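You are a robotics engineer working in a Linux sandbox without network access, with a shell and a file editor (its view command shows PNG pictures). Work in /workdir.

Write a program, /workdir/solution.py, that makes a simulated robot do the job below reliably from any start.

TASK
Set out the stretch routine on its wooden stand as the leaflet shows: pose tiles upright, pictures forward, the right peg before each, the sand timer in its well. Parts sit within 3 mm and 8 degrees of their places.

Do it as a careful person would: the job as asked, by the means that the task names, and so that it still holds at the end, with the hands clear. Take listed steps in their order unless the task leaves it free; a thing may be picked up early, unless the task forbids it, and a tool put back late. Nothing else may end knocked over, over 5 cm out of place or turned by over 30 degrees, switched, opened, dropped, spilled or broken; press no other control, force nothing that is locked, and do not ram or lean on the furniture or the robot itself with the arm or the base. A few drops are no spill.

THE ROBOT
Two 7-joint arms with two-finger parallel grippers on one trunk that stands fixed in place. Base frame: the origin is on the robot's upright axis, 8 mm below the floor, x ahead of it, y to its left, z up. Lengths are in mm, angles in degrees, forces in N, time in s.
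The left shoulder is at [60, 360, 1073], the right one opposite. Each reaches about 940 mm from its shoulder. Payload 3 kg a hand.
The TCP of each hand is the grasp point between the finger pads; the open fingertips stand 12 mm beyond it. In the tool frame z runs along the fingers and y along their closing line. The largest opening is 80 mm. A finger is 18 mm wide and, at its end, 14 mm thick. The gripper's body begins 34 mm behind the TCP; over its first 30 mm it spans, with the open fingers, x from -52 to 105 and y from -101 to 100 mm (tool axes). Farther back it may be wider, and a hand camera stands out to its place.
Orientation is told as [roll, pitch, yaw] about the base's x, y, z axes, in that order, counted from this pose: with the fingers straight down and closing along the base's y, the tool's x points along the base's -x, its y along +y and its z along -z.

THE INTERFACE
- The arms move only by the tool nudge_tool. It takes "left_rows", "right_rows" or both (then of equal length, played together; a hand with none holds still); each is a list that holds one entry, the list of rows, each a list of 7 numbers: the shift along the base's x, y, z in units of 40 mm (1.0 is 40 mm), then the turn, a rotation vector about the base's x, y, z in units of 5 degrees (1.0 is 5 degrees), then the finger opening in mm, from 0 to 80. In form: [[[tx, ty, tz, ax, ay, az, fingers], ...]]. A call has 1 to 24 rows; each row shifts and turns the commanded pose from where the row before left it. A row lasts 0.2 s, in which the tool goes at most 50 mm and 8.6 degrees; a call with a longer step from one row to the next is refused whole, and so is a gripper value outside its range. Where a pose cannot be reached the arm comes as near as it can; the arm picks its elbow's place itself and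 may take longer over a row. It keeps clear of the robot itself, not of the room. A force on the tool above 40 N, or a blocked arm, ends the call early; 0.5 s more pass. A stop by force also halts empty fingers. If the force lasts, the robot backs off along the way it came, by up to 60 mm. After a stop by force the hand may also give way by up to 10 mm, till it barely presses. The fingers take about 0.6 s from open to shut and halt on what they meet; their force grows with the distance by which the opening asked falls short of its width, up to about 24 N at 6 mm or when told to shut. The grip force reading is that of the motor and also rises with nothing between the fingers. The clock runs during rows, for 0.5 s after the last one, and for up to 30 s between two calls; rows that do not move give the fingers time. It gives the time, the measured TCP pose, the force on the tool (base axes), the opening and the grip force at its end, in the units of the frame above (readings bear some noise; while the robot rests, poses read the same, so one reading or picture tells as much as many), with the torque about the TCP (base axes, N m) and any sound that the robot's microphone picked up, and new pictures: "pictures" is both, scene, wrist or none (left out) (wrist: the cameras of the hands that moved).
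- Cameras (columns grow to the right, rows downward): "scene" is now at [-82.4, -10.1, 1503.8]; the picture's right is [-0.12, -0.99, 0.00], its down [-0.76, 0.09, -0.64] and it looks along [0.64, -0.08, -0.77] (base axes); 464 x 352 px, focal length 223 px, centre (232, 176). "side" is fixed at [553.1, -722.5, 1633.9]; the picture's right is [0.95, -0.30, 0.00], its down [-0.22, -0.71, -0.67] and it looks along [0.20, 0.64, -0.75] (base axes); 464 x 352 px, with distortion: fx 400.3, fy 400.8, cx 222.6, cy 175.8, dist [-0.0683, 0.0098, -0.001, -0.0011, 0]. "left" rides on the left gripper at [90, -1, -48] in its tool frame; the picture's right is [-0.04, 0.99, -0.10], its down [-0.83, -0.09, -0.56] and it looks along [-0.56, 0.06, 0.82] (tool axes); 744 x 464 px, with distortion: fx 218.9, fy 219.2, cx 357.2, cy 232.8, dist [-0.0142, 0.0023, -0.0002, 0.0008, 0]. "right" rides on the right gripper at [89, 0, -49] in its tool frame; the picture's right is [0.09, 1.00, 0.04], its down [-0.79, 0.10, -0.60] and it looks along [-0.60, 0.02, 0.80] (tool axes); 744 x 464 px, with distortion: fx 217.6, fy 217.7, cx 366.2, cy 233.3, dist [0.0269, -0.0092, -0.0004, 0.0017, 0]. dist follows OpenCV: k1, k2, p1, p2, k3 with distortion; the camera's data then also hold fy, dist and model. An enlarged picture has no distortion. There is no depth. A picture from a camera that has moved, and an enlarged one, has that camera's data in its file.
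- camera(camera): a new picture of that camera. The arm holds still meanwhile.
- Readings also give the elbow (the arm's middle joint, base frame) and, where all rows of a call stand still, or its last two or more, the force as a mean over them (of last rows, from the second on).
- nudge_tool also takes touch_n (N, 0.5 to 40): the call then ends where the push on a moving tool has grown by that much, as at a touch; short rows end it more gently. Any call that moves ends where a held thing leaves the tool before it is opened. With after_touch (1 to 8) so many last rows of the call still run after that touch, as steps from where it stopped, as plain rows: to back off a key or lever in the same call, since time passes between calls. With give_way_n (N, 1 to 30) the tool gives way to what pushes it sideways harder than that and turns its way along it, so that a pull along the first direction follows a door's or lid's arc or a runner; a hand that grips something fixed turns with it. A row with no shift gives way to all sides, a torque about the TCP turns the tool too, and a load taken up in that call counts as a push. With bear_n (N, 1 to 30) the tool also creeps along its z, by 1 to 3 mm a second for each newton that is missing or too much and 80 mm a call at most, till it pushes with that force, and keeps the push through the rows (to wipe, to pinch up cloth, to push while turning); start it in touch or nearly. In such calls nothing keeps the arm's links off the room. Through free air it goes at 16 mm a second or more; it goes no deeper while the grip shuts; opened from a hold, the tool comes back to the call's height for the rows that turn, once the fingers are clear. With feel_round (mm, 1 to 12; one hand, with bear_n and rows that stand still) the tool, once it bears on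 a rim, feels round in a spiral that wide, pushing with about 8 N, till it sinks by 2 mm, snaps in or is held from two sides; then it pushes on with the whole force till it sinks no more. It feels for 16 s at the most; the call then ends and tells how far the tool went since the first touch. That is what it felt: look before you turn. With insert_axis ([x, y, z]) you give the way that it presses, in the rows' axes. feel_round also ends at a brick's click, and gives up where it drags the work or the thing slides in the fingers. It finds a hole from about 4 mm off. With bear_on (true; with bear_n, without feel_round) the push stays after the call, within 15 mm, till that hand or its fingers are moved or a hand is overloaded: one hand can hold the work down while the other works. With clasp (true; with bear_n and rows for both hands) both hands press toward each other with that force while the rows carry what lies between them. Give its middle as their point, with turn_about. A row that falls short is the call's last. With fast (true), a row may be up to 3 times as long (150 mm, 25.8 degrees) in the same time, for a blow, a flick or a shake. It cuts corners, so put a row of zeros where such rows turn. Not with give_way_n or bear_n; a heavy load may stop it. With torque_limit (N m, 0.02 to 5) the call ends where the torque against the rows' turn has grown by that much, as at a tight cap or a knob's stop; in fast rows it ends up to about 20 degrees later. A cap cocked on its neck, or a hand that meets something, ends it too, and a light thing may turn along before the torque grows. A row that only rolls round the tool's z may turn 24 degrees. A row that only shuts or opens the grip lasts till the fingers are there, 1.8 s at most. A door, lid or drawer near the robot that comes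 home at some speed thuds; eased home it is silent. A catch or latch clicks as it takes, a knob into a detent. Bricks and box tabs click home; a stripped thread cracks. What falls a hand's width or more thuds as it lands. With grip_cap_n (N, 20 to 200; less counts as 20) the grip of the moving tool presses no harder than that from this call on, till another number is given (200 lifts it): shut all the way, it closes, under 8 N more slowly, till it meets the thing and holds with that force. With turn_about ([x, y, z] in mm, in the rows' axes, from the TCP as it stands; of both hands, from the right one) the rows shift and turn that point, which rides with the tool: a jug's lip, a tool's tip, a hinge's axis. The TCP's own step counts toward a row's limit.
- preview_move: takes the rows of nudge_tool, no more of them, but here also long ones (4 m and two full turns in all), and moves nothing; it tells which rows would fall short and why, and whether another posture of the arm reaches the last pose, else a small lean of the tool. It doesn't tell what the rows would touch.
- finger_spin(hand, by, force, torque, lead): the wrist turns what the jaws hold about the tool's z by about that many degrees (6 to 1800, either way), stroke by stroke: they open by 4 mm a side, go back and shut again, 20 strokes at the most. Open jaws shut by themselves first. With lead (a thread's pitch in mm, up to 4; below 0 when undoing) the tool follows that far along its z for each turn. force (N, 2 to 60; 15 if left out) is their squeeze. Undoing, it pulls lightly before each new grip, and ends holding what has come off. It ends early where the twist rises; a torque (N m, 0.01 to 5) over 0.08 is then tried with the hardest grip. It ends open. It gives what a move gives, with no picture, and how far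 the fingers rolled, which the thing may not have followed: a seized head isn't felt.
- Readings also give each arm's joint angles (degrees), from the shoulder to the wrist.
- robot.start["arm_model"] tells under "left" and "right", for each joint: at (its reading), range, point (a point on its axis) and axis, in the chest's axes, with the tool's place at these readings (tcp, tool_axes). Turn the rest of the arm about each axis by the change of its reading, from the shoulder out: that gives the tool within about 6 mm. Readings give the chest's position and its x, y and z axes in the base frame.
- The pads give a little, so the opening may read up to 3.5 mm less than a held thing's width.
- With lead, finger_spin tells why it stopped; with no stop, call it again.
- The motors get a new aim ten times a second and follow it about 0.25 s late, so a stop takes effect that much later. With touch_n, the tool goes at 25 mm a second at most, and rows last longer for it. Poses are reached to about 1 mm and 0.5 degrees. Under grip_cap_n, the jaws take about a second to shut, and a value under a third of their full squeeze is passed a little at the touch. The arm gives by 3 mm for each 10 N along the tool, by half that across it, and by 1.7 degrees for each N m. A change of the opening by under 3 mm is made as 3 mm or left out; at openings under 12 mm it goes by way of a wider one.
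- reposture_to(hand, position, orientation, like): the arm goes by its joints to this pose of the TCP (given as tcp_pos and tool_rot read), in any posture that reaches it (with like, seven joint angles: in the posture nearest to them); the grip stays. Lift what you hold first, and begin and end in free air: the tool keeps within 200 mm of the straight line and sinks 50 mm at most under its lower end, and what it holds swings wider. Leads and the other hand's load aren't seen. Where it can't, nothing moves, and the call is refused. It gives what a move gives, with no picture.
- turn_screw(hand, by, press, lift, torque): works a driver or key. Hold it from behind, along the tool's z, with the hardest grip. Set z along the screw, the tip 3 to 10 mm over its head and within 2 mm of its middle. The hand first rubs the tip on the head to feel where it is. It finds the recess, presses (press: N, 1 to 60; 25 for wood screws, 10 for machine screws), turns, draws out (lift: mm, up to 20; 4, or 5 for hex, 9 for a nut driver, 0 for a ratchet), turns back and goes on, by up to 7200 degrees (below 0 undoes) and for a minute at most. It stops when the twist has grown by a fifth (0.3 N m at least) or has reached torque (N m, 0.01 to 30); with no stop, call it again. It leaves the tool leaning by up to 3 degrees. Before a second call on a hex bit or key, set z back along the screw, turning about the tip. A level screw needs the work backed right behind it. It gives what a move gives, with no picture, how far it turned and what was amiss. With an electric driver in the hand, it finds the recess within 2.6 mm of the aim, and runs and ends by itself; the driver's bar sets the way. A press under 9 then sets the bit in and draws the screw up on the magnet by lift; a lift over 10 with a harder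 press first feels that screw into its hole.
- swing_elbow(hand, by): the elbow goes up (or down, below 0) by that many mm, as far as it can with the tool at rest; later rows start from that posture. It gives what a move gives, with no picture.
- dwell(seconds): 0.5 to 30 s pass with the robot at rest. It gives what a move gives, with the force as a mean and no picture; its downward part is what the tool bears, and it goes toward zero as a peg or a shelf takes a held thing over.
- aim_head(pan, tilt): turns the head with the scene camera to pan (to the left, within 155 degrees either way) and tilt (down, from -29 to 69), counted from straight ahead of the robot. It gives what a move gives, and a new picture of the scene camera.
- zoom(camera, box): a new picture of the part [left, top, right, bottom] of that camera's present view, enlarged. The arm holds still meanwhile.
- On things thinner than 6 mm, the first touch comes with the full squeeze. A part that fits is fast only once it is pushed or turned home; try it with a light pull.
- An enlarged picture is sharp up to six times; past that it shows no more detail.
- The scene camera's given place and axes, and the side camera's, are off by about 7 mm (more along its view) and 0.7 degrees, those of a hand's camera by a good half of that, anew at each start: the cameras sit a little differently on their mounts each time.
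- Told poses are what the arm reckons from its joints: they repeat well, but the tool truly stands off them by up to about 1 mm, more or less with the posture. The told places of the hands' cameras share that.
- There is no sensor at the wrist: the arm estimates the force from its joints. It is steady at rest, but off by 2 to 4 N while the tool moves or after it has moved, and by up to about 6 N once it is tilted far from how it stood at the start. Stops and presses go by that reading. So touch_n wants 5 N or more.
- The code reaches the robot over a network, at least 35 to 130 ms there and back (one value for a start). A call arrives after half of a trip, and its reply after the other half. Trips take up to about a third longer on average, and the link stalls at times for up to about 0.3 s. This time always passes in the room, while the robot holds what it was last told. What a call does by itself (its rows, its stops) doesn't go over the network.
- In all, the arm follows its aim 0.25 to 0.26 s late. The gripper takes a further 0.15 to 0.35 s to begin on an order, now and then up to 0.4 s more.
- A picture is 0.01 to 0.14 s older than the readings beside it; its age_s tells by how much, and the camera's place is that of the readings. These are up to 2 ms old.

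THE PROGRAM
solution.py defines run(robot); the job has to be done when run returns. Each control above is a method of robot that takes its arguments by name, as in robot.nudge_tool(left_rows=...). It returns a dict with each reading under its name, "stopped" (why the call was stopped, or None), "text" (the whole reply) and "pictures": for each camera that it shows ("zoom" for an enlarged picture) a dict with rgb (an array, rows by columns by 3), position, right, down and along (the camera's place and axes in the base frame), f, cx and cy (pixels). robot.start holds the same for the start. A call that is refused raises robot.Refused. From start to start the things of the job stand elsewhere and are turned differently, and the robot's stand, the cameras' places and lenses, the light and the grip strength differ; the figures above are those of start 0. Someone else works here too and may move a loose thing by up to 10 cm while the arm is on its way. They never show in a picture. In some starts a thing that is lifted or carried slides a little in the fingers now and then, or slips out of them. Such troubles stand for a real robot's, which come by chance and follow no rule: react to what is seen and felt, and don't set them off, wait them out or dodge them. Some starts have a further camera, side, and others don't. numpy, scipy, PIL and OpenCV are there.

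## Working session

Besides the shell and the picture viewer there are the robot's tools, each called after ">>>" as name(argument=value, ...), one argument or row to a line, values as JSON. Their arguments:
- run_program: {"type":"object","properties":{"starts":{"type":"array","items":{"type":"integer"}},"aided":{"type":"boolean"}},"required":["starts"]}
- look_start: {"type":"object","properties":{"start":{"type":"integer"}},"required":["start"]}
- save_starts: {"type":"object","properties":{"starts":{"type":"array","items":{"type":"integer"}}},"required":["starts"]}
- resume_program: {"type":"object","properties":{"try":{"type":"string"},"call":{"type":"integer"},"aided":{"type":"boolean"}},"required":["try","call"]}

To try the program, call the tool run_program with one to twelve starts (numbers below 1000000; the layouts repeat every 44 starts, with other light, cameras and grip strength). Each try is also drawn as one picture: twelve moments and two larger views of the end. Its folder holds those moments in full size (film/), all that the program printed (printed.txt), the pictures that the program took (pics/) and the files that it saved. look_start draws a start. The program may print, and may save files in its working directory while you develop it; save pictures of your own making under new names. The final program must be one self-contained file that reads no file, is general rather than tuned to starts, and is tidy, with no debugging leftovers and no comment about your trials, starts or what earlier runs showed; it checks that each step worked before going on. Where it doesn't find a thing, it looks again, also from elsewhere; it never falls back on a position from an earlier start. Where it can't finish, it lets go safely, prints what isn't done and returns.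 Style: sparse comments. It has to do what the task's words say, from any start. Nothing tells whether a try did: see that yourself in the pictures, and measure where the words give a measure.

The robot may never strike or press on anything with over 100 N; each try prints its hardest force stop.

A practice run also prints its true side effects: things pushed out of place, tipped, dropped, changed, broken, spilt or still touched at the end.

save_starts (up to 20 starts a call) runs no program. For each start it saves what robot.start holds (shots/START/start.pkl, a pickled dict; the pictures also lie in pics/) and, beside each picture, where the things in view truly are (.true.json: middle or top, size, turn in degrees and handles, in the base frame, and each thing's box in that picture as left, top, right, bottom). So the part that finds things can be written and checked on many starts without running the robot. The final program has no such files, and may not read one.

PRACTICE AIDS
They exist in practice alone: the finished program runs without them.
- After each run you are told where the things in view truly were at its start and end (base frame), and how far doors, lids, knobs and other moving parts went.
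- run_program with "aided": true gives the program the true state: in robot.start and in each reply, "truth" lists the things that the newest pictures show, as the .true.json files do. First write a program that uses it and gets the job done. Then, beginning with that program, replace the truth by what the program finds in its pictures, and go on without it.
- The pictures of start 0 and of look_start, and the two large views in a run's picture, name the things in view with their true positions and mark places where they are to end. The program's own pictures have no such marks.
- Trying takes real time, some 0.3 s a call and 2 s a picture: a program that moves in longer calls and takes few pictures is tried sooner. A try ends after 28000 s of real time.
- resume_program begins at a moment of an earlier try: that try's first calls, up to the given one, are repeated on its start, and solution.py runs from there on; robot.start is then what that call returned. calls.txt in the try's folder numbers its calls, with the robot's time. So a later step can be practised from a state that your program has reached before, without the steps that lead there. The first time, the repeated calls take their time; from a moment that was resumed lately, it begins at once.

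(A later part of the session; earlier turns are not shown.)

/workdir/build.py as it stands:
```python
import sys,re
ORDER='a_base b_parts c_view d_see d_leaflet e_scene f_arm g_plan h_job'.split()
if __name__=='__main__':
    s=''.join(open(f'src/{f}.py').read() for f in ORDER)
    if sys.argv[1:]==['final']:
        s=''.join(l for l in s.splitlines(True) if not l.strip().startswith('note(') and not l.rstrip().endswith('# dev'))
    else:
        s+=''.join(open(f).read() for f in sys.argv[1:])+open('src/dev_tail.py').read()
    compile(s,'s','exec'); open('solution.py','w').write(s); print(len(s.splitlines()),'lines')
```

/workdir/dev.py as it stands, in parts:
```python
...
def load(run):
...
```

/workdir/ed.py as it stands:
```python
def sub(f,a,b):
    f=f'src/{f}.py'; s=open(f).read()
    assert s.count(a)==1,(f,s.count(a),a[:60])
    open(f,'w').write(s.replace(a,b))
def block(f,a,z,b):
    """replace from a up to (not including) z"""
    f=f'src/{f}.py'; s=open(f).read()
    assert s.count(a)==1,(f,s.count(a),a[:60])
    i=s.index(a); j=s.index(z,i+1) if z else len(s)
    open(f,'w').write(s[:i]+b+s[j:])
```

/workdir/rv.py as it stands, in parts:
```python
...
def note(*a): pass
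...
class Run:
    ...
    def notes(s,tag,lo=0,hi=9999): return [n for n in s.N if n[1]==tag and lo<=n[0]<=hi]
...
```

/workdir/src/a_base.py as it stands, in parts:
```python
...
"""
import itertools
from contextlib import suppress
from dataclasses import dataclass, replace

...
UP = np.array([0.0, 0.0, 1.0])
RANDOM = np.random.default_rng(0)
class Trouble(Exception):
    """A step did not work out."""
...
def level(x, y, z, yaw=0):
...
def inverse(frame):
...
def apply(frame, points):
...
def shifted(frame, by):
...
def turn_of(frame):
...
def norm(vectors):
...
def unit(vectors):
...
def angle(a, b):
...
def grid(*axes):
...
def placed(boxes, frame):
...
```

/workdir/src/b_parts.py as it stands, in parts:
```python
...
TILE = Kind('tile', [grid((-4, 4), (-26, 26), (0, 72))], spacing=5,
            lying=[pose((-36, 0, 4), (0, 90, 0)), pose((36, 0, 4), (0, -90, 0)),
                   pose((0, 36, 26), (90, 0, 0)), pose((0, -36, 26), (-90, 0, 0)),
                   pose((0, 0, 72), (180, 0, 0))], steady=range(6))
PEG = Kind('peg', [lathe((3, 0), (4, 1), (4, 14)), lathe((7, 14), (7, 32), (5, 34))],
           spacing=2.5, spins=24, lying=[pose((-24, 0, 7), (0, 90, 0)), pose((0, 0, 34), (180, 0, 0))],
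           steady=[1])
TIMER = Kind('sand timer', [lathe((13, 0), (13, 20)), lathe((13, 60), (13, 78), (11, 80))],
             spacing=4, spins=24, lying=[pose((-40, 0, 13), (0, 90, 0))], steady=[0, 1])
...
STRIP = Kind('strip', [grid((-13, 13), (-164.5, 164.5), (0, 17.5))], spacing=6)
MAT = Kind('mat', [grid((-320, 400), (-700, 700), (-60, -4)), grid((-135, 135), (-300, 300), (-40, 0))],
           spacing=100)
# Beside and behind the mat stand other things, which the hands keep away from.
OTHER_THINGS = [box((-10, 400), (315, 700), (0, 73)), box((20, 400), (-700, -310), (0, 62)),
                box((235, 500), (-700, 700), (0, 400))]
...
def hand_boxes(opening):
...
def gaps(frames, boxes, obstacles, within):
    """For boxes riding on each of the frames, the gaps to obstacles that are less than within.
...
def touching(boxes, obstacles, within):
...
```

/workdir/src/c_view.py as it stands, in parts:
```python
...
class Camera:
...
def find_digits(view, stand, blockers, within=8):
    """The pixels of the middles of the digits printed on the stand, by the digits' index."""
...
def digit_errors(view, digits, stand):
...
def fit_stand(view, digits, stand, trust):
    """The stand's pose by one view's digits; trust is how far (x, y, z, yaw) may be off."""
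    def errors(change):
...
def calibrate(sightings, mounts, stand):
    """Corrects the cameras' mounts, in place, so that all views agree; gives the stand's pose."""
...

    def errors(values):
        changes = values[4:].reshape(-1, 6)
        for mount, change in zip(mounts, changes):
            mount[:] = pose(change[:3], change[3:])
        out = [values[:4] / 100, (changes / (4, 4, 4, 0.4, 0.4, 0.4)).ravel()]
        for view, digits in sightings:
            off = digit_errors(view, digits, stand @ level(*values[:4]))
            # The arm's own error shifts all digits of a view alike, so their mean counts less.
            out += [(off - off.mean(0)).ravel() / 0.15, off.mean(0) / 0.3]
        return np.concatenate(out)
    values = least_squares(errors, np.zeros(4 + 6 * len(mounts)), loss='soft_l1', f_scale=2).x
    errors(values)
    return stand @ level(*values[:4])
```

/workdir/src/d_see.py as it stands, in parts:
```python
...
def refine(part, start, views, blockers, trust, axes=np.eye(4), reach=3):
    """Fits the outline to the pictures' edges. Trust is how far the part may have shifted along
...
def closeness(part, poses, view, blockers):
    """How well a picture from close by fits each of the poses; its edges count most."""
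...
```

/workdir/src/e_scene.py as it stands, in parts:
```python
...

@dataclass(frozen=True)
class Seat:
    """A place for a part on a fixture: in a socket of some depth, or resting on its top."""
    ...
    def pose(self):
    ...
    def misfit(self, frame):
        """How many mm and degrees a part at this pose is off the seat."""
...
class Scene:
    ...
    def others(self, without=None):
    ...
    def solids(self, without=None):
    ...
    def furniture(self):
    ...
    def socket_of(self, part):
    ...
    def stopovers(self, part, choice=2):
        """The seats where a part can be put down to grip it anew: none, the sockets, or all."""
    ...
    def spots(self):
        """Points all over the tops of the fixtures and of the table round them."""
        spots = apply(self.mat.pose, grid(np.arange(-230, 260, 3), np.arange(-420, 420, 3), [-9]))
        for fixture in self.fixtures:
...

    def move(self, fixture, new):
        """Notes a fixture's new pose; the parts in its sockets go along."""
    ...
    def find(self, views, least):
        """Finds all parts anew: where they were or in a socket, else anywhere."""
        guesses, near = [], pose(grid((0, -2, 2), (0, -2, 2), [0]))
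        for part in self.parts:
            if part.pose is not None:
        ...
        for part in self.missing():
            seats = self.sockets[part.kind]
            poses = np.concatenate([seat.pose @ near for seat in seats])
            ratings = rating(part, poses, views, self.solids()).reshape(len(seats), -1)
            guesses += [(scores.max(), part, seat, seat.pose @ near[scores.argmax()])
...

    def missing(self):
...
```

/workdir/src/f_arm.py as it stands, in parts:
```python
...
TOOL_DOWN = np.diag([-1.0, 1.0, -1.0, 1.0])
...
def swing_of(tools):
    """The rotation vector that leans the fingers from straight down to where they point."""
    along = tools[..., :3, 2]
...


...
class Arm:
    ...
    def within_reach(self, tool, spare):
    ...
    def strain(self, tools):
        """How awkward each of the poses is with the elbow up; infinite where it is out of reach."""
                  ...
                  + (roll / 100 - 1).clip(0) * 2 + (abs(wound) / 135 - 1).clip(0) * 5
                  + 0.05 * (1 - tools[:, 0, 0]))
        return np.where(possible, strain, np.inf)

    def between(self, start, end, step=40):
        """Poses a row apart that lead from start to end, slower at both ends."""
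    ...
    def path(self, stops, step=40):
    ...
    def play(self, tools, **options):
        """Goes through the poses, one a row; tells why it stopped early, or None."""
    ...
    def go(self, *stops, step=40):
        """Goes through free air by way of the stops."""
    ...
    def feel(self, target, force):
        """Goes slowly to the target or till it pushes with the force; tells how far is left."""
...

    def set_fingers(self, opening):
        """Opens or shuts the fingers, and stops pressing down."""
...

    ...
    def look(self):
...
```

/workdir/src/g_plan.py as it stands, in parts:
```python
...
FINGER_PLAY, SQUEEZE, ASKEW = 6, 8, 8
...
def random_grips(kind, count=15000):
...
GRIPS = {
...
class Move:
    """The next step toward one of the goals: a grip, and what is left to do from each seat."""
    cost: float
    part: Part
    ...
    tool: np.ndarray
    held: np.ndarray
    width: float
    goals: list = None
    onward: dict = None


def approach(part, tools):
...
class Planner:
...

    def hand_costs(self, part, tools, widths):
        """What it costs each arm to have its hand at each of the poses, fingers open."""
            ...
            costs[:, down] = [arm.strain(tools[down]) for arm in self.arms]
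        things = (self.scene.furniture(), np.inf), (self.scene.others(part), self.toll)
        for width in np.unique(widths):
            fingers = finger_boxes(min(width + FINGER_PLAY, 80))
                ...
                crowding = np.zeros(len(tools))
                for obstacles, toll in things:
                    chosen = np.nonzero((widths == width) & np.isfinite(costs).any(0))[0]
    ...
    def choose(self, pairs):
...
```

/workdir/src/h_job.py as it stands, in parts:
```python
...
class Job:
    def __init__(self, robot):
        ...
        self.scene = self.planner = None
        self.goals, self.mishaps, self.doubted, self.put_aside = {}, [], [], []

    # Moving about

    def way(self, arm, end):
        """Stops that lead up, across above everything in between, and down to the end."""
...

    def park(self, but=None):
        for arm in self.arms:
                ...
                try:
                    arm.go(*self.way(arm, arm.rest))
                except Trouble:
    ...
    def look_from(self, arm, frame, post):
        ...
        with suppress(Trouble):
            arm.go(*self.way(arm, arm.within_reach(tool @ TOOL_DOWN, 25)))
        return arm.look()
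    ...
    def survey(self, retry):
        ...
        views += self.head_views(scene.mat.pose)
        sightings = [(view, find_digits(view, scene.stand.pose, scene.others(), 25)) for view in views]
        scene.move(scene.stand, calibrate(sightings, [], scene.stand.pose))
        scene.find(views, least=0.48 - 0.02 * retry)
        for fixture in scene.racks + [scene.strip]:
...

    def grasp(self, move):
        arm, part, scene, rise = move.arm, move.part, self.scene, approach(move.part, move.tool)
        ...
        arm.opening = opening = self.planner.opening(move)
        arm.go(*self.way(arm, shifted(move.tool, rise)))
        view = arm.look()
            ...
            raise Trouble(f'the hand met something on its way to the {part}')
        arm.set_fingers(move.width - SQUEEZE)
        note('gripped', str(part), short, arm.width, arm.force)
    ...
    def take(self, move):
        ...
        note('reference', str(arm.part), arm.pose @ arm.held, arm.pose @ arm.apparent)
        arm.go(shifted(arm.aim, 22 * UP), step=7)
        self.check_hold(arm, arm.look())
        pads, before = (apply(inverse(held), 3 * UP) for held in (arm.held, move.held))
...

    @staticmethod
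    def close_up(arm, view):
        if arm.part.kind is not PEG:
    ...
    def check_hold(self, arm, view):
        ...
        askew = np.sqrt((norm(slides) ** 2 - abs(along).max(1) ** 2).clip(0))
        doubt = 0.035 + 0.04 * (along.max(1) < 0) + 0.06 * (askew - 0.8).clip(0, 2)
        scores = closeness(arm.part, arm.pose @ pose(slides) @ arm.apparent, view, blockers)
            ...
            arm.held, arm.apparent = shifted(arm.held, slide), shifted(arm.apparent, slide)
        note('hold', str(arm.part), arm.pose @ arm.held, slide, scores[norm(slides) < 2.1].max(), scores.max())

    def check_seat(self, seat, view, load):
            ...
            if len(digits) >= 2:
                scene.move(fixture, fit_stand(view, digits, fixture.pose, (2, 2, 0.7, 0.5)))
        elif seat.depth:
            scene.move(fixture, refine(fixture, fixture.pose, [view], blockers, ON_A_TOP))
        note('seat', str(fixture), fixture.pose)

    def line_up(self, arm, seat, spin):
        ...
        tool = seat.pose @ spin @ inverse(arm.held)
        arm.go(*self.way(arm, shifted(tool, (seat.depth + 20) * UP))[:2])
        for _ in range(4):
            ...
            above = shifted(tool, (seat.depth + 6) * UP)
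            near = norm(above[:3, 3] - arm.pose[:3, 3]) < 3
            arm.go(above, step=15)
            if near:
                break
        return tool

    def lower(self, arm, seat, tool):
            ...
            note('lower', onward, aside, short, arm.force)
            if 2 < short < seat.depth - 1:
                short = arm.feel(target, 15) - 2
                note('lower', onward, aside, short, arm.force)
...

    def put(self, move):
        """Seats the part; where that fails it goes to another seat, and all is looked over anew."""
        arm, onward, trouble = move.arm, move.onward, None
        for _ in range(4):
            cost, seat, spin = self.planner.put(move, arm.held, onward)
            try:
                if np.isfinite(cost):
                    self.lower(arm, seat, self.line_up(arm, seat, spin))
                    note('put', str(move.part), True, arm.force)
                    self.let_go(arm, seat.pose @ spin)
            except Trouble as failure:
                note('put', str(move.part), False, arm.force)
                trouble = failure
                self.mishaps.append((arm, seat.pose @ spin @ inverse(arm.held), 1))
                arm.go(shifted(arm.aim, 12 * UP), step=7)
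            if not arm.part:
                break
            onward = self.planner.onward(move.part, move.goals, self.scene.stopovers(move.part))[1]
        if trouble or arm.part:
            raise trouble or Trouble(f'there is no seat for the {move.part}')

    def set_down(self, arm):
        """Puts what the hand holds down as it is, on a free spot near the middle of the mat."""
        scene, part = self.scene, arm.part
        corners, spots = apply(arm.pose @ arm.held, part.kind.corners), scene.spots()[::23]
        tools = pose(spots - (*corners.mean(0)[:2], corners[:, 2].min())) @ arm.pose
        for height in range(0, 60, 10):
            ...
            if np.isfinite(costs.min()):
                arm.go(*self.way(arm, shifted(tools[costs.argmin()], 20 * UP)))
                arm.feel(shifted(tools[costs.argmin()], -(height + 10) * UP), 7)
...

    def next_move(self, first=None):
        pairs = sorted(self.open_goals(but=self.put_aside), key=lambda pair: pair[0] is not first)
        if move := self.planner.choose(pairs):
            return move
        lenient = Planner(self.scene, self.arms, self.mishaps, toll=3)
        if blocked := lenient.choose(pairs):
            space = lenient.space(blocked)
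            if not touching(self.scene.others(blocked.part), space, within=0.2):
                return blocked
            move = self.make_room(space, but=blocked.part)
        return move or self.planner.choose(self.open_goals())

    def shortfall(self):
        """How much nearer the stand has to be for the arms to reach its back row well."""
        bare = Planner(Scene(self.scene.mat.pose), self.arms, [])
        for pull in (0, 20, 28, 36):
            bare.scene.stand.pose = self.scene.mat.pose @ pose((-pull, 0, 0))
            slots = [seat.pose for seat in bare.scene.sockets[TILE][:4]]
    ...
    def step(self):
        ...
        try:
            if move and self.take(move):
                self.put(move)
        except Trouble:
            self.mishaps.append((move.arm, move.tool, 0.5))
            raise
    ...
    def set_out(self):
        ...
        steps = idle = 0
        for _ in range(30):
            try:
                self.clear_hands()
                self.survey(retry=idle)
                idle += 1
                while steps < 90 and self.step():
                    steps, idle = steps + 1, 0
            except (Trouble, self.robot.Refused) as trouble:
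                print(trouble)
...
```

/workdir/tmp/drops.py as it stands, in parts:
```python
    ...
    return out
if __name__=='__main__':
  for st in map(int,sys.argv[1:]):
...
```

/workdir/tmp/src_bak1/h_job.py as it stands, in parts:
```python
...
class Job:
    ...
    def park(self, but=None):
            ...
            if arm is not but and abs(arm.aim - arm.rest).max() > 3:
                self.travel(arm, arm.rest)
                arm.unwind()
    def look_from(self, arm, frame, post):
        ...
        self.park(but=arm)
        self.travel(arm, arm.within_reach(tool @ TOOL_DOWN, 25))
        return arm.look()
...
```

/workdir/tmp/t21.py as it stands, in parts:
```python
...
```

```bash
cd /workdir && export OMP_NUM_THREADS=1; cat > tmp/t27.py <<'EOF'
import sys; sys.path.insert(0,'.')
from rv import *
R=Run(sys.argv[1]); last=None; lo,hi=map(int,sys.argv[2:4])
for i,l in enumerate(R.log):
    if 'time_s' in l[2]: tm=l[2]['time_s']
    for t in l[2].get('truth') or []:
        if lo<=i<=hi and 'peg' in t['name'] and t['tilt']>45:
            c=np.array(t['centre'])
            if last is None or norm(c-last)>2.5: print(i,tm,apply(inverse(R.stand),c).round(),t['yaw'],t['tilt'],end=' | '); last=c
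print()
EOF
python tmp/t27.py 014_start45 0 720; python tmp/t27.py 014_start54 505 560; python tmp/t27.py 014_start55 428 612
```

```text
0 0.0 [-145.  129.    1.] -81.0 105 | 526 904.4 [-164.  155.   -3.] -69.0 90 | 
505 821.1 [-51.  49.   7.] 12.0 90 | 506 823.0 [-51.  49.  29.] 12.0 90 | 509 828.8 [ 25. -49. 133.] 55.0 85 | 510 832.9 [  90. -145.  131.] -55.0 89 | 514 836.6 [  91. -145.   67.] -54.0 89 | 519 841.2 [  90. -144.   60.] -56.0 89 | 521 843.8 [  93. -147.   59.] 131.0 90 | 558 901.0 [  92. -146.   81.] 136.0 90 | 
428 802.2 [-23.   5.   7.] 4.0 90 | 566 1018.0 [-64. -49.   7.] 143.0 90 | 594 1072.1 [-64. -49.  29.] 143.0 90 | 597 1078.2 [-53. 160.  63.] -90.0 104 | 598 1080.8 [-57. 257.  61.] -39.0 89 | 602 1084.5 [-56. 256.  26.] -39.0 90 | 606 1088.2 [-56. 257.  20.] -39.0 90 | 
```

```bash
cd /workdir && export OMP_NUM_THREADS=1; rm -rf tmp/src_bak2; cp -r src tmp/src_bak2; cat > tmp/e1.py <<'EOF'
import sys; sys.path.insert(0,'.')
from ed import *
sub('b_parts',"grid((-320, 400), (-700, 700), (-60, -4))","grid((-240, 400), (-700, 700), (-60, -8))")
sub('e_scene',"np.arange(-420, 420, 3), [-9]))","np.arange(-420, 420, 3), [-60]))")
block('h_job','    def way(self','    def park(','''    def way(self, arm, *ends):
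        """Stops that lead to above each of the ends, every leg just over what lies under it."""
        obstacles = self.scene.furniture() + self.scene.others() if self.scene else []
        bodies = [(hand_boxes(max(arm.opening, arm.width)), 10)]
        if arm.part:
            bodies.append((placed(arm.part.kind.boxes, arm.held), 10 if arm.part.kind is PEG else 16))
        stops = []
        for leg in zip((arm.aim, *ends), ends):
            for height in min(tool[2, 3] for tool in leg) + np.arange(0, 240, 8):
                first, last = (arm.within_reach(shifted(tool, max(height - tool[2, 3], 0) * UP), 3)
                               for tool in leg)
                tools = np.array([first] + arm.between(first, last, 15))
                if not any(len(gaps(shifted(tools, -sag * UP), boxes, obstacles, 8)[0])
                           for boxes, sag in bodies[::-1]):
                    break
            stops += [first, last]
        return stops

    def travel(self, arm, end):
        arm.go(*self.way(arm, end), end)

    def low_way(self, arm, end, lanes=(-55, -15)):
        """A way for a load: low over the open ground before the stand, and turning it there."""
        mat, tools = self.scene.mat.pose, np.array([arm.aim, end])
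        if norm((end - arm.aim)[:2, 3]) < 80 and norm(turn_of(inverse(end) @ arm.aim)) < 20:
            return self.way(arm, end)
        hearts = apply(inverse(mat) @ tools @ arm.held, [arm.part.kind.heart])[:, 0]
        shifts = [hearts.clip((lane, -120, 20), (lane, 120, 20)) - hearts for lane in lanes]
        return min((self.way(arm, *shifted(tools, shift @ mat[:3, :3].T), end) for shift in shifts),
                   key=lambda stops: sum(stop[2, 3] + 0.3 * stop[0, 3] for stop in stops))

''')
sub('h_job',"arm.go(*self.way(arm, arm.rest))","self.travel(arm, arm.rest)")
sub('h_job',"arm.go(*self.way(arm, arm.within_reach(tool @ TOOL_DOWN, 25)))","self.travel(arm, arm.within_reach(tool @ TOOL_DOWN, 25))")
sub('h_job',"arm.go(*self.way(arm, shifted(move.tool, rise)))","self.travel(arm, shifted(move.tool, rise))")
sub('h_job',"arm.go(*self.way(arm, shifted(tools[costs.argmin()], 20 * UP)))","self.travel(arm, shifted(tools[costs.argmin()], 20 * UP))")
sub('h_job',"arm.go(*self.way(arm, shifted(tool, (seat.depth + 20) * UP))[:2])","arm.go(*self.low_way(arm, shifted(tool, (seat.depth + 20) * UP)))")
EOF
python tmp/e1.py; cat > tmp/drops2.py <<'EOF'
import sys; sys.path.insert(0,'.'); sys.path.insert(0,'tmp')
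from drops import *
from multiprocessing import Pool
def one(a):
    st,mode=a
    j=mock(st); rng=np.random.default_rng(st); cases=[]; put=j.put; stats=[]
    def put2(m):
        sc=j.scene; held=m.held; c,seat,spin=j.planner.put(m,held,m.onward); arm=m.arm; at=m.part.pose
        m.part.pose=None; arm.part,arm.held,arm.aim,arm.opening,arm.width=m.part,held,shifted(m.tool,22*UP),m.width,m.width
        end=shifted(seat.pose@spin@inverse(held),(seat.depth+20)*UP); t=time.process_time()
        stops=j.way(arm,end) if mode=='straight' else j.low_way(arm,end,{'one':(-55,),'two':(-55,-15),'mid':(-30,)}[mode])
        path=np.array([arm.aim]*2+arm.path(stops)); stats.append((time.process_time()-t,len(path)))
        arm.part=None
        for r in range(4 if m.part.kind is TILE else 2):
            k=rng.integers(0,min(16,len(path)-1)) if rng.random()<.65 else rng.integers(0,len(path)-1)
            m.part.pose=path[k]@held
            cases.append((st,sc.parts.index(m.part),sc.stand.pose,drop(sc,m.part,(path[k+1]-path[max(k-1,0)])[:3,3]/.4,rng),sc.mat.pose,m.part.kind.name,(m.part.pose-sc.mat.pose)[2,3]))
        m.part.pose=at; put(m)
    j.put=put2; finish(j); return cases,stats
if __name__=='__main__':
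  for mode in sys.argv[1:]:
    t0=time.time()
    with Pool(2) as P: res=P.map(one,[(s,mode) for s in range(20)],1)
    cases=[c for r in res for c in r[0]]; pickle.dump(cases,open(f'tmp/drops_{mode}.pkl','wb'))
    print(mode,round(time.time()-t0),np.mean([s for r in res for s in r[1]],0))
    for kind in (TILE,PEG,TIMER):
        H=np.array([[*apply(inverse(c[4])@c[3][c[1]],kind.heart),c[6]] for c in cases if c[5]==kind.name])
        print(' ',kind.name,len(H),'height %.0f'%H[:,3].mean(),'behind',(H[:,0]>120).sum(),'floor',(H[:,2]<-30).sum(),'front',(H[:,0]<-150).sum(),'side',(abs(H[:,1])>300).sum(),'far rack',((abs(H[:,1])>185)&(H[:,0]>20)&(H[:,2]<30)).sum(),flush=True)
EOF
timeout 570 python tmp/drops2.py straight two
```

```text
straight 469 [ 0.01 18.63]
  tile 860 height 76 behind 60 floor 0 front 9 side 8 far rack 57
  peg 344 height 67 behind 0 floor 1 front 11 side 0 far rack 0
  sand timer 40 height 42 behind 0 floor 1 front 1 side 0 far rack 0
```

```bash
cd /workdir && export OMP_NUM_THREADS=1; (python tmp/drops2.py two one > tmp/drops2.out 2>&1 &); sleep 8; cat > tmp/e2.py <<'EOF'
import sys; sys.path.insert(0,'.')
from ed import *
sub('a_base',"import itertools\n","import itertools\nfrom collections import Counter\n")

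# stand tracking
sub('c_view','''    errors(values)
    return stand @ level(*values[:4])
''','''    errors(values)
    return stand @ level(*values[:4])


def follow_stand(views, guesses, blockers):
    """The stand's pose, from the guess that leads to the most digits in their places."""
    results = []
    for stand in guesses:
        for within in (25, 8):
            sightings = [(view, find_digits(view, stand, blockers, within)) for view in views]
            stand = calibrate(sightings, [], stand)
        fitting = [index for view, digits in sightings if digits
                   for index, off in zip(digits, digit_errors(view, digits, stand)) if norm(off) < 2]
        results.append((len(fitting), stand))
        note('stand', len(fitting), len(set(fitting)), stand)
        if len(set(fitting)) > 6:
            break
    return max(results, key=lambda result: result[0])[1]
''')
sub('h_job','''        sightings = [(view, find_digits(view, scene.stand.pose, scene.others(), 25)) for view in views]
        scene.move(scene.stand, calibrate(sightings, [], scene.stand.pose))
''','''        guesses = scene.mat.pose @ pose(grid((0, -35, 35, -70, 70), (0, -35, 35), [0]))
        scene.move(scene.stand, follow_stand(views, [scene.stand.pose, *guesses], scene.others()))
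''')
sub('h_job','''                scene.move(fixture, fit_stand(view, digits, fixture.pose, (2, 2, 0.7, 0.5)))
''','''                scene.move(fixture, fit_stand(view, digits, fixture.pose, (2, 2, 0.7, 0.5)))
            elif not digits and len(find_digits(view, fixture.pose, blockers, 36)) >= 2:
                raise Trouble('the stand does not seem to be where it was')
''')

# tiles that sit askew in a slot
sub('e_scene','''            seats = self.sockets[part.kind]
            poses = np.concatenate([seat.pose @ near for seat in seats])
''','''            seats, near = self.sockets[part.kind], IN_A_SOCKET[:None if part.kind is TILE else 9]
            poses = np.concatenate([seat.pose @ near for seat in seats])
''')
sub('e_scene',"        guesses, near = [], pose(grid((0, -2, 2), (0, -2, 2), [0]))\n","        guesses = []\n")
sub('e_scene','''@dataclass(frozen=True)
class Seat:''','''# How a part may sit in a socket: a little off its middle, or a tile tipped onto one corner.
IN_A_SOCKET = np.concatenate([pose(grid((0, -2, 2), (0, -2, 2), [0]))] + [
    pose((0, 26 * side - 0.15 * side * tip, [0, 6][high]), (-side * tip, 0, 0))[None] @ pose((0, -26 * side, 0))
    for side in (1, -1) for tip in range(8, 50, 6) for high in (0, 1)])


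@dataclass(frozen=True)
class Seat:''')
EOF
python tmp/e2.py; python tmp/t21.py 014_start55 'tall' | head -4; cat > tmp/t28.py <<'EOF'
import sys; sys.path.insert(0,'.')
from rv import *
# tiles that sit askew in a slot: pose relative to the slot
for run in sorted(glob.glob('runs/01[34]_*')):
    run=run[5:]; R=Run(run); seen=set()
    for n in R.notes('survey'):
        if run=='014_start49' and n[0]>380: break
        sc=Scene(R.stand)
        for f,(_,P) in zip(sc.fixtures,n[2][17:]): f.pose=P
        for nm,P in n[2][:8]:
            if P is None: continue
            s=min(sc.sockets[TILE],key=lambda s:s.misfit(P)[0]); L=inverse(s.pose)@P
            if s.misfit(P)[0]<30 and abs(L[0,0])>0.97 and 4<angle(L[:3,2],UP)<80:
                C=apply(L,[(0,26,0),(0,-26,0)]); c=C[C[:,2].argmin()]
                print(run,n[0],nm,s.depth,'tip %.0f'%angle(L[:3,2],UP),'corner',c.round(1),'misfit %.1f'%s.misfit(P)[0])
EOF
python tmp/t28.py
```

```text
0 0.0 tall kneeling pose tile [ 785. -108.  857.] -84.0 0
84 164.2 tall kneeling pose tile [ 779. -109.  857.] -84.0 11
187 356.4 tall kneeling pose tile [ 780. -108.  880.] -84.0 10
189 360.1 tall kneeling pose tile [762. 140. 903.] -83.0 3
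014_start47 267 purple tile 9 tip 11 corner [ 1.7 25.2 -0.8] misfit 5.1
014_start49 80 pink tile 9 tip 6 corner [ -0.2 -21.2  -0.6] misfit 2.1
014_start49 110 pink tile 9 tip 8 corner [ -0.6 -21.   -0.6] misfit 2.6
014_start49 370 blue tile 16 tip 15 corner [ 0.3 23.  -1.7] misfit 8.5
014_start50 80 green tile 9 tip 11 corner [ -0.5 -16.2  -6.4] misfit 8.6
014_start50 155 green tile 9 tip 10 corner [  1.4 -24.5  -1.2] misfit 5.6
014_start55 105 purple tile 9 tip 13 corner [  3.9 -24.4   0.4] misfit 4.4
014_start56 361 green tile 9 tip 10 corner [ 1.1 25.1 -1. ] misfit 5.6
```

```bash
cd /workdir && export OMP_NUM_THREADS=1; cp tmp/src_bak2/e_scene.py src/e_scene.py; cat > tmp/e3.py <<'EOF'
import sys; sys.path.insert(0,'.')
from ed import *
sub('e_scene',"np.arange(-420, 420, 3), [-9]))","np.arange(-420, 420, 3), [-60]))")
sub('f_arm',"                  + 0.05 * (1 - tools[:, 0, 0]))","                  + (tools[:, 2, 2] + 0.4).clip(0) * 12 + 0.05 * (1 - tools[:, 0, 0]))")
sub('f_arm','''    def set_fingers(self, opening):''','''    def wiggle(self):
        """Presses the held part down lightly while shifting and turning it to and fro."""
        foot = pose((self.pose @ self.held)[:3, 3])
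        x, y, yaw = np.sin(np.outer((2, 1, 3), np.linspace(0, 2 * np.pi, 22)))
        self.play(list(foot @ level(1.5 * x, 1.5 * y, -3, 3 * yaw) @ inverse(foot) @ self.pose))

    def set_fingers(self, opening):''')

sub('g_plan','''    """The next step toward one of the goals: a grip, and what is left to do from each seat."""
''','''    """The next step for a part: a grip with what is left to do from each seat, or a drag."""
''')
sub('g_plan','''    held: np.ndarray
    width: float
    goals: list = None
    onward: dict = None
''','''    held: np.ndarray = None
    width: float = 0
    goals: list = None
    onward: dict = None
    drag: np.ndarray = None
''')
open('src/g_plan.py','a').write('''

class DragPlanner(Planner):
    """Finds where the shut fingers can press on a fallen part to draw it out of a tight place."""

    def drags(self, part):
        """The shifts that there is room for, and how bad a place each leaves the part in."""
        shifts = np.array([level(0, 0, 0, yaw)[:3, 0] * length
                           for yaw in range(0, 360, 20) for length in (25, 50, 90)])
        ends = pose(shifts) @ part.pose
        hearts = apply(inverse(self.scene.mat.pose) @ ends, [part.kind.heart])[:, 0]
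        costs = norm(hearts - hearts.clip((-60, -120, -99), (-40, 120, 99))) / 50
        grips = GRIPS[part.kind]
        costs += (self.grip_costs(part, ends, grips)[0] + grips.costs).min((0, 2, 3)).clip(0, 6)
        costs[(hearts[:, 0] < -130) & (shifts[:, 0] < 0)] = np.inf
        for obstacles, toll in self.obstacles(part):
            for share in (0.33, 0.66, 1):
                poses = pose(share * shifts + (3 + 10 * tilt_off_rest(part)) * UP) @ part.pose
                costs[gaps(poses, part.kind.boxes, obstacles, within=-1)[0]] += toll
        return shifts, costs

    def plan(self, part, goals, count=6000):
        if self.scene.socket_of(part):
            return None
        shifts, costs = self.drags(part)
        chosen = RANDOM.choice(np.argsort(costs)[:10], count)
        middle, half = part.boxes[-1]
        top = np.sign(middle[2, :3]) * (abs(middle[2, :3]) == abs(middle[2, :3]).max())
        spots = apply(middle, half * np.where(top, top, RANDOM.uniform(-0.7, 0.7, (count, 3)) * (half > 13)))
        swings = RANDOM.uniform(-40, 40, (count, 3)) * (1, 1, 0)
        tools = pose(turn=swings) @ level(0, 0, 0, RANDOM.uniform(0, 360, count)) @ TOOL_DOWN
        tips = apply(tools, grid((-8, 8), (-12, 12), [12]))
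        tools = shifted(tools, spots - tips[np.arange(count), (tips @ middle[:3, :3] @ top).argmin(1)])
        # The part follows best where the fingers lead it, near the line through its middle.
        lever = np.cross(spots - middle[:3, 3], unit(shifts[chosen]))[:, 2]
        costs = costs[chosen] + abs(lever) / 15 + norm(swings) / 60
        costs = costs + np.max([self.hand_costs(part, shifted(tools, by), np.zeros(count)) for by in
                                (25 * UP, 0, shifts[chosen] / 2, shifts[chosen])], axis=0)
        arm, best = np.unravel_index(costs.argmin(), costs.shape)
        move = Move(costs.min(), part, self.arms[arm], tools[best], drag=shifts[chosen[best]])
        return move if np.isfinite(move.cost) else None

    def space(self, move):
        boxes = placed(hand_boxes(FINGER_PLAY), move.tool) + move.part.boxes
        return [solid for share in (0, 0.5, 1) for solid in placed(boxes, pose(share * move.drag))]
''')
sub('g_plan',"(3 + 10 * tilt_off_rest(part))","3")
sub('g_plan','''    def hand_costs(self''','''    def obstacles(self, part):
        return (self.scene.furniture(), np.inf), (self.scene.others(part), self.toll)

    def hand_costs(self''')
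sub('g_plan',"        things = (self.scene.furniture(), np.inf), (self.scene.others(part), self.toll)\n","")
sub('g_plan',"for obstacles, toll in things:","for obstacles, toll in self.obstacles(part):")

sub('h_job',"self.put_aside = {}, [], [], []\n","self.put_aside = {}, [], [], []\n        self.setbacks = Counter()\n")
block('h_job','    def grasp(self','        arm.set_fingers(move.width - SQUEEZE)','''    def reach_for(self, move, opening):
        """Brings the hand to just above the part and looks at it; gives the corrected tool pose."""
        arm, part, scene, rise = move.arm, move.part, self.scene, approach(move.part, move.tool)
        grip = inverse(part.pose) @ move.tool
        self.park(but=arm)
        arm.opening = opening
        self.travel(arm, shifted(move.tool, rise))
        view = arm.look()
        for other in scene.parts:
            if other is part or (other.boxes and not scene.socket_of(other)
                                 and norm(other.pose[:3, 3] - arm.pose[:3, 3]) < 200):
                self.check_place(other, view)
        turnable = part.kind is TILE or abs(part.pose[2, 2]) < 0.9
        part.pose = refine(part, part.pose, [view], scene.solids(part),
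                           (2, 2, 0.2, 0.2, 0.2, 3 if turnable else 0.01))
        note('seen', str(part), part.pose)
        arm.go(shifted(part.pose @ grip, rise - 8 * unit(rise)))
        return part.pose @ grip

    def drag(self, move):
        arm = move.arm
        note('drag', str(move.part), move.cost, arm.name, move.tool, move.drag)
        self.setbacks[move.part] += 1
        self.mishaps.append((arm, move.tool, 1))
        short = arm.feel(shifted(self.reach_for(move, 0), -6 * UP), 6)
        note('pressed', short, arm.force)
        if 1 < short < 10:
            arm.play([shifted(arm.pose, -2 * UP)] * 2)
            short = arm.feel(shifted(arm.aim, move.drag), 14)
            note('dragged', short, arm.force)
        arm.go(shifted(arm.aim, 25 * UP), step=10)

    def grasp(self, move):
        arm, part, rise = move.arm, move.part, approach(move.part, move.tool)
        opening = self.planner.opening(move)
        tool = self.reach_for(move, opening)
        short = arm.feel(tool, 8)
        if short > 3:
            arm.go(shifted(arm.aim, rise))
            raise Trouble(f'the hand met something on its way to the {part}')
''')
block('h_job','''        arm.go(shifted(arm.aim, 22 * UP), step=7)
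        self.check_hold''','    @staticmethod\n    def close_up','''        # What sticks in a fixture is drawn out along itself.
        buried = touching(placed(move.part.kind.boxes, origin), self.scene.furniture(), within=-5)
        way = origin[:3, 2] * np.sign(origin[2, 2] + 0.3) if buried else UP
        stuck = arm.feel(shifted(arm.aim, 22 * way), 9) > 3
        if not stuck and self.holds_well(arm, move):
            return True
        note('regrip', stuck)
        self.mishaps.append((arm, move.tool, 0.3))
        arm.feel(shifted(arm.taken, -2 * UP), 7)
        self.let_go(arm, origin)
        if stuck or not self.scene.socket_of(move.part):
            raise Trouble(f'the {move.part} could not be lifted safely')
        return False

    def holds_well(self, arm, move):
        self.check_hold(arm, arm.look())
        pads, before = (apply(inverse(held), 3 * UP) for held in (arm.held, move.held))
        return norm(pads - before) < 5 or (abs(pads - arm.part.kind.heart) < arm.part.kind.half).all()

''')
block('h_job',"        doubt = 0.035","        note('hold'",'''        doubt = 0.035 + 0.08 * (along.max(1) < 0) + 0.06 * (askew - 0.8).clip(0, 2)
        scores = closeness(arm.part, arm.pose @ pose(slides) @ arm.apparent, view, blockers)
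        least = 4.5 if arm.part.kind is TILE else 2.1
        slide = slides[np.argmax(scores - doubt * (norm(slides) > least))]
        if norm(slide) > least:
            arm.held, arm.apparent = shifted(arm.held, slide), shifted(arm.apparent, slide)
''')
sub('h_job','''            near = norm(above[:3, 3] - arm.pose[:3, 3]) < 3
            arm.go(above, step=15)
            if near:
                break
''','''            off = arm.pose[:3, 3] - above[:3, 3]
            arm.go(shifted(above, np.clip(off[2], 0, 18) * UP), step=15)
            if norm(off) < 3:
                break
            if off[2] > 3 and arm.feel(above, 8) > 3:
                raise Trouble(f'the {arm.part} met something above its seat')
''')
sub('h_job','''            if 2 < short < seat.depth - 1:
''','''            if 2.5 < short < seat.depth - 0.5:
                arm.wiggle()
''')
block('h_job','''    def put(self, move):''','''    def set_down''','''    def put(self, move):
        """Seats the part; where that fails it goes elsewhere, and all is looked over anew."""
        arm, onward, trouble, failed = move.arm, move.onward, None, []
        for _ in range(3):
            cost, seat, spin = self.planner.put(move, arm.held, onward)
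            try:
                if np.isfinite(cost):
                    self.lower(arm, seat, self.line_up(arm, seat, spin))
                    note('put', str(move.part), True, arm.force)
                    self.let_go(arm, seat.pose @ spin)
            except Trouble as failure:
                note('put', str(move.part), False, arm.force)
                trouble = failure
                if arm.part:
                    failed.append(seat.fixture)
                    self.mishaps.append((arm, seat.pose @ spin @ inverse(arm.held), 2))
                    arm.go(shifted(arm.aim, 22 * UP), step=7)
            if not arm.part:
                break
            seats = self.scene.stopovers(move.part)
            costs = self.planner.onward(move.part, move.goals, seats)[1]
            onward = {seat: costs.get(seat, 20) + 10 * (seat.fixture in failed) for seat in seats}
        if trouble or arm.part:
            raise trouble or Trouble(f'there is no seat for the {move.part}')

''')
block('h_job','''    def next_move(self''','''    def shortfall''','''    def next_move(self, first=None):
        """A grip, else a move that makes room for one, else the same for a drag."""
        given_up = [part for part, count in self.setbacks.items() if count >= 10]
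        stubborn = [part for part, count in self.setbacks.items() if count % 4 == 3]
        for kind, toll in itertools.product((Planner, DragPlanner), (np.inf, 3)):
            planner = kind(self.scene, self.arms, self.mishaps, toll)
            pairs = self.open_goals(but=self.put_aside + given_up + stubborn * (kind is Planner))
            move = planner.choose(sorted(pairs, key=lambda pair: pair[0] is not first))
            if move and np.isfinite(toll):
                space = planner.space(move)
                if touching(self.scene.others(move.part), space, within=-0.5):
                    move = self.make_room(space, but=move.part)
            if move:
                return move
        return self.planner.choose(self.open_goals(but=given_up))

''')
sub('h_job','''            if move and self.take(move):
                self.put(move)
        except Trouble:
''','''            if move and move.drag is not None:
                self.drag(move)
                self.survey(0)
            elif move and self.take(move):
                self.put(move)
        except Trouble:
            self.setbacks[move.part] += 1
''')
sub('h_job','''                idle += 1
                while steps''','''                idle += 1
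                if self.scene.missing() and idle < 2:
                    continue
                while steps''')
sub('h_job',"for _ in range(30):\n            try:","for _ in range(40):\n            try:")
EOF
python tmp/e3.py; sleep 420; cat tmp/drops2.out
```

```text
(no output)
```

```bash
cd /workdir && export OMP_NUM_THREADS=1; cat > tmp/e4.py <<'EOF'
import sys; sys.path.insert(0,'.')
from ed import *
block('h_job','''    def next_move(self''','''    def shortfall''','''    def next_move(self, first=None):
        """A grip, else a move that makes room for one, else the same for a drag."""
        given_up = [part for part, count in self.setbacks.items() if count >= 10]
        pairs = sorted(self.open_goals(self.put_aside + given_up), key=lambda pair: pair[0] is not first)
        stubborn = [(goal, [part for part in parts if self.setbacks[part] in (4, 7)])
                    for goal, parts in pairs]
        for kind, chosen in (DragPlanner, stubborn), (Planner, pairs), (DragPlanner, pairs):
            if move := kind(self.scene, self.arms, self.mishaps).choose(chosen):
                return move
            lenient = kind(self.scene, self.arms, self.mishaps, toll=3)
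            if blocked := lenient.choose(chosen):
                space = lenient.space(blocked)
                if not touching(self.scene.others(blocked.part), space, within=-0.5):
                    return blocked
                if move := self.make_room(space, but=blocked.part):
                    return move
        return self.planner.choose(self.open_goals(given_up))

''')
EOF
python tmp/e4.py; sleep 560; cat tmp/drops2.out
```

```text
two 482 [ 0.04 33.14]
  tile 860 height 59 behind 25 floor 0 front 3 side 4 far rack 33
  peg 344 height 45 behind 0 floor 0 front 14 side 0 far rack 0
  sand timer 40 height 39 behind 0 floor 0 front 0 side 0 far rack 0
one 471 [ 0.02 33.09]
  tile 860 height 64 behind 24 floor 0 front 3 side 6 far rack 33
  peg 346 height 46 behind 0 floor 0 front 16 side 0 far rack 0
  sand timer 40 height 39 behind 0 floor 0 front 0 side 0 far rack 0
```

```bash
cd /workdir && export OMP_NUM_THREADS=1; cat > tmp/e5.py <<'EOF'
import sys; sys.path.insert(0,'.')
from ed import *
block('h_job','    def low_way(self','    def park(','''    def low_way(self, arm, end):
        """A way for a load: low over the open ground before the stand, and turning it there."""
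        mat, tools = self.scene.mat.pose, np.array([arm.aim, end])
        if norm((end - arm.aim)[:2, 3]) < 80 and norm(turn_of(inverse(end) @ arm.aim)) < 20:
            return self.way(arm, end)
        hearts = apply(inverse(mat) @ tools @ arm.held, [arm.part.kind.heart])[:, 0]
        return self.way(arm, *shifted(tools, (hearts.clip(*OPEN_GROUND) - hearts) @ mat[:3, :3].T), end)

''')
sub('b_parts','''# Beside and behind''','''OPEN_GROUND = (-55, -120, 0), (-45, 120, 20)
# Beside and behind''')
sub('g_plan',"hearts.clip((-60, -120, -99), (-40, 120, 99))","hearts.clip(*OPEN_GROUND)")
EOF
python tmp/e5.py; cat > tmp/t_rec2.py <<'EOF'
import sys; sys.path.insert(0,'.'); sys.path.insert(0,'tmp')
from drops import *
from multiprocessing import Pool
CASES=pickle.load(open('tmp/drops_one.pkl','rb'))+pickle.load(open('tmp/drops_straight.pkl','rb'))
def mdrag(s,m):
    s.setbacks[m.part]+=1; s.mishaps.append((m.arm,m.tool,1))
    s.out.append(f"{m.part.colour[:3]}{m.part.kind.name[0].upper()}DRAG{m.drag[:2].round()}:{m.cost:.1f}")
    m.part.pose=shifted(m.part.pose,m.drag+UP)
    for p,P in zip(s.scene.parts,drop(s.scene,m.part,np.zeros(3),np.random.default_rng(0))): p.pose=P
Mock.drag=mdrag
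def load_case(n):
    st,i,stand,poses=CASES[n][:4]; j=mock(st); j.scene.stand.pose=stand
    for p,P in zip(j.scene.parts,poses): p.pose=P
    return j,j.scene.parts[i]
def where(n):
    c=CASES[n]; k={'tile':TILE,'peg':PEG,'sand timer':TIMER}[c[5]]
    return apply(inverse(c[4])@c[3][c[1]],k.heart)
def one(n):
    j,p=load_case(n); L=inverse(j.scene.mat.pose)@p.pose; h=apply(L,p.kind.heart)
    desc=f'{n} s{CASES[n][0]} {p.kind.name} at {h.round()} X{apply(p.pose,p.kind.heart)[0]:.0f} up {L[2,:3].round(1)}'
    if h[2]<-30: return p.kind.name,'floor',desc,0
    if j.scene.socket_of(p): return p.kind.name,'socket',desc,0
    t=time.time(); finish(j)
    return p.kind.name,'open' if j.open_goals() else 'ok',desc+' '+' '.join(o for o in j.out if o.startswith(p.colour[:3]+p.kind.name[0].upper()))[-110:]+f' open {len(j.open_goals())}',time.time()-t
if __name__=='__main__':
    ids=[n for n in range(len(CASES)) for x,y,z in [where(n)] if eval(sys.argv[1])]
    with Pool(2) as P: res=P.map(one,ids,1)
    import collections; print(sorted(collections.Counter(r[:2] for r in res).items()),'max t',max(r[3] for r in res))
    pickle.dump(dict(zip(ids,res)),open('tmp/rec.pkl','wb'))
    for r in sorted(res):
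        if (r[1]=='open' or 'DRAG' in r[2]) and 'v' in sys.argv: print(r[1],r[2])
EOF
time timeout 570 python tmp/t_rec2.py 'abs(y)>185 and x>20 and z<30 and n%2==0' v
```

```text
[(('tile', 'ok'), 33), (('tile', 'open'), 14)] max t 53.00468301773071
ok 2102 s13 tile at [ 38. 284.  16.] X832 up [ 1. -0. -0.] purTDRAG[-69. -58.]:5.8 purTl20>rac2:11.7 purTl30>rac0:6.6 purTl30>rac0:3.3 purTl20>7:2.1 open 0
ok 2168 s14 tile at [ 69. 248.  16.] X759 up [ 1. -0.  0.] greTDRAG[-90.   0.]:5.5 greTl20>rac2:10.4 greTr30>rac0:5.4 greTl20>8:2.2 open 0
ok 856 s13 tile at [ 33. 284.  16.] X827 up [ 1. -0. -0.] purTDRAG[-69. -58.]:5.4 purTl20>rac2:11.7 purTl30>rac0:6.6 purTl30>rac0:3.3 purTl20>7:2.1 open 0
open 1218 s19 tile at [123. 291.  10.] X778 up [-0.9  0.4 -0. ]  9. -49.]:12.2 bluTDRAG[-4. 25.]:12.4 bluTDRAG[ 13. -22.]:11.4 bluTDRAG[13. 22.]:13.0 bluTDRAG[ 13. -22.]:12.2 open 1
open 1272 s0 tile at [ 143. -223.    3.] X836 up [ 1.   0.1 -0.1] [23. -9.]:12.9 teaTDRAG[ 4. 25.]:11.4 teaTDRAG[-19. -16.]:11.9 teaTDRAG[ -4. -25.]:12.2 teaTDRAG[23. -9.]:13.0 open 1
open 1446 s3 tile at [147. 265.   6.] X880 up [-0.9  0.4 -0. ]  open 1
open 1808 s8 tile at [ 83. 250.  16.] X929 up [-1. -0. -0.]  open 1
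open 1810 s8 tile at [106. 233.  16.] X950 up [-1.  0.  0.]  open 1
open 1836 s9 tile at [141. 260.   7.] X808 up [-1.   0.  -0.3]  22.]:12.4 bluTDRAG[ 19. -16.]:12.2 bluTDRAG[ -4. -25.]:13.2 bluTDRAG[-13. -22.]:15.4 bluTDRAG[ 19. -16.]:11.8 open 1
open 1940 s11 tile at [160. 233.   1.] X860 up [-1.  -0.1 -0.1] greTl20>8:2.2 open 1
open 200 s3 tile at [149. 261.   2.] X882 up [-1.   0.1 -0. ]  open 1
open 2020 s12 tile at [183. 213.  -3.] X983 up [-1.  0. -0.]  open 1
open 2166 s14 tile at [125. 251.  10.] X816 up [-0.9  0.  -0.4] purTDRAG[23. -9.]:11.1 purTDRAG[ 19. -16.]:12.9 open 1
open 2454 s19 tile at [ 171. -193.    1.] X833 up [-1.   0.1 -0.1] greTl20>8:2.1 open 1
open 2462 s19 tile at [148. 256.   2.] X804 up [-1.  -0.  -0.1] bluTDRAG[ 4. 25.]:12.7 open 1
open 312 s5 tile at [139. 269.   8.] X893 up [ 1.  -0.1 -0.2]  open 1
open 956 s15 tile at [ 155. -265.    2.] X920 up [-1.  -0.  -0.1]  open 1
real	3m40.481s
user	6m42.461s
sys	0m2.884s
```

```bash
cd /workdir && export OMP_NUM_THREADS=1; cat > tmp/t29.py <<'EOF'
import sys; sys.path.insert(0,'.'); sys.path.insert(0,'tmp')
from t_rec2 import *
for n in map(int,sys.argv[1:]):
    j,p=load_case(n); sc=j.scene; M=sc.mat.pose
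    print(n,M[:3,3].round(),(inverse(M)@p.pose).round(2)[:3].tolist())
    g=random_grips(p.kind); T=p.pose@g.poses; ok=(T[:,2,2]<-0.1)
    ok[ok]=np.isfinite([a.strain(T[ok]) for a in j.arms]).any(0); print('  reach',ok.sum(),end=' ')
    for name,obs in [('mat',sc.mat.boxes),('racks',sc.racks[0].boxes+sc.racks[1].boxes),('stand',sc.stand.boxes),('back',placed(OTHER_THINGS[2:],M)),('sides',placed(OTHER_THINGS[:2],M)),('parts',sc.others(p))]:
        for w in np.unique(g.widths):
            c=np.nonzero(ok&(g.widths==w))[0]
            ok[c[gaps(T[c],hand_boxes(w+6),obs,0.2)[0]]]=False
        print(name,ok.sum(),end=' ')
    d=DragPlanner(sc,j.arms,[],3); s,c=d.drags(p); k=np.argsort(c)[:6]; print('\n  ',[(s[i,:2].round().tolist(),c[i].round(1)) for i in k],np.isfinite(c).sum())
EOF
python tmp/t29.py 2462 1272 1940 2454 200 956 1808 1810
```

```text
2462 [659. -17. 818.] [[-0.14, 0.03, 0.99, 112.71], [0.0, 1.0, -0.03, 257.23], [-0.99, -0.0, -0.14, 7.22]]
  reach 7937 mat 758 racks 469 stand 240 back 0 sides 0 parts 0 
   [([16.0, -89.0], np.float64(10.3)), ([9.0, -49.0], np.float64(10.4)), ([4.0, -25.0], np.float64(10.5)), ([13.0, -22.0], np.float64(10.7)), ([25.0, -43.0], np.float64(10.7)), ([19.0, -16.0], np.float64(10.9))] 18
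1272 [ 718. -122.  817.] [[0.15, -0.9, 0.41, 127.76], [0.0, -0.41, -0.91, -190.67], [0.99, 0.14, -0.06, 5.17]]
  reach 8772 mat 453 racks 231 stand 0 back 0 sides 0 parts 0 
   [([19.0, 16.0], np.float64(10.4)), ([23.0, 9.0], np.float64(10.6)), ([38.0, 32.0], np.float64(10.6)), ([25.0, 0.0], np.float64(10.7)), ([13.0, -22.0], np.float64(10.7)), ([23.0, -9.0], np.float64(10.8))] 12
1940 [727. 139. 804.] [[-0.1, 0.73, 0.68, 135.31], [0.0, 0.68, -0.73, 259.06], [-0.99, -0.08, -0.07, 3.99]]
  reach 4406 mat 190 racks 81 stand 1 back 1 sides 0 parts 0 
   [([16.0, -89.0], np.float64(10.2)), ([-4.0, -25.0], np.float64(10.3)), ([9.0, -49.0], np.float64(10.3)), ([4.0, -25.0], np.float64(10.5)), ([13.0, -22.0], np.float64(10.7)), ([25.0, -43.0], np.float64(10.7))] 14
2454 [659. -17. 818.] [[-0.09, -0.64, 0.77, 143.22], [-0.0, 0.77, 0.64, -216.37], [-1.0, 0.06, -0.07, 3.29]]
  reach 5579 mat 249 racks 226 stand 61 back 0 sides 0 parts 0 
   [([-23.0, -9.0], np.float64(10.2)), ([-9.0, 49.0], np.float64(10.2)), ([-19.0, -16.0], np.float64(10.3)), ([-4.0, 25.0], np.float64(10.3)), ([-13.0, -22.0], np.float64(10.5)), ([4.0, 25.0], np.float64(10.5))] 16
200 [732. -49. 802.] [[-0.14, -0.95, 0.28, 139.2], [0.0, 0.28, 0.96, 226.31], [-0.99, 0.14, -0.04, 3.43]]
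  reach 4672 mat 141 racks 96 stand 0 back 0 sides 0 parts 0 
   [([16.0, -89.0], np.float64(10.3)), ([-4.0, -25.0], np.float64(10.5)), ([9.0, -49.0], np.float64(10.5)), ([4.0, -25.0], np.float64(10.6)), ([13.0, -22.0], np.float64(10.8)), ([25.0, -43.0], np.float64(10.8))] 14
956 [740.  58. 814.] [[-0.11, 0.39, 0.92, 121.59], [0.0, 0.92, -0.39, -251.43], [-0.99, -0.04, -0.1, 5.53]]
  reach 3444 mat 55 racks 11 stand 1 back 1 sides 0 parts 0 
   [([-4.0, 25.0], np.float64(10.6)), ([16.0, 89.0], np.float64(10.6)), ([9.0, 49.0], np.float64(10.7)), ([4.0, 25.0], np.float64(10.8)), ([13.0, 22.0], np.float64(11.0)), ([25.0, 43.0], np.float64(11.0))] 9
1808 [821. -55. 803.] [[0.0, -0.97, -0.23, 91.03], [0.0, -0.23, 0.97, 214.56], [-1.0, -0.0, -0.0, 16.0]]
  reach 2021 mat 596 racks 70 stand 0 back 0 sides 0 parts 0 
   [([-47.0, -17.0], np.float64(8.7)), ([-50.0, 0.0], np.float64(8.9)), ([-19.0, -16.0], np.float64(9.1)), ([-23.0, -9.0], np.float64(9.2)), ([-13.0, -22.0], np.float64(9.2)), ([-47.0, 17.0], np.float64(9.2))] 30
1810 [821. -55. 803.] [[-0.0, -1.0, 0.06, 103.84], [0.0, 0.06, 1.0, 196.75], [-1.0, 0.0, 0.0, 16.0]]
  reach 623 mat 230 racks 15 stand 0 back 0 sides 0 parts 0 
   [([-90.0, 0.0], np.float64(8.4)), ([-50.0, 0.0], np.float64(9.0)), ([-85.0, 31.0], np.float64(9.0)), ([-47.0, 17.0], np.float64(9.2)), ([-23.0, -9.0], np.float64(9.3)), ([-25.0, 0.0], np.float64(9.3))] 32
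```

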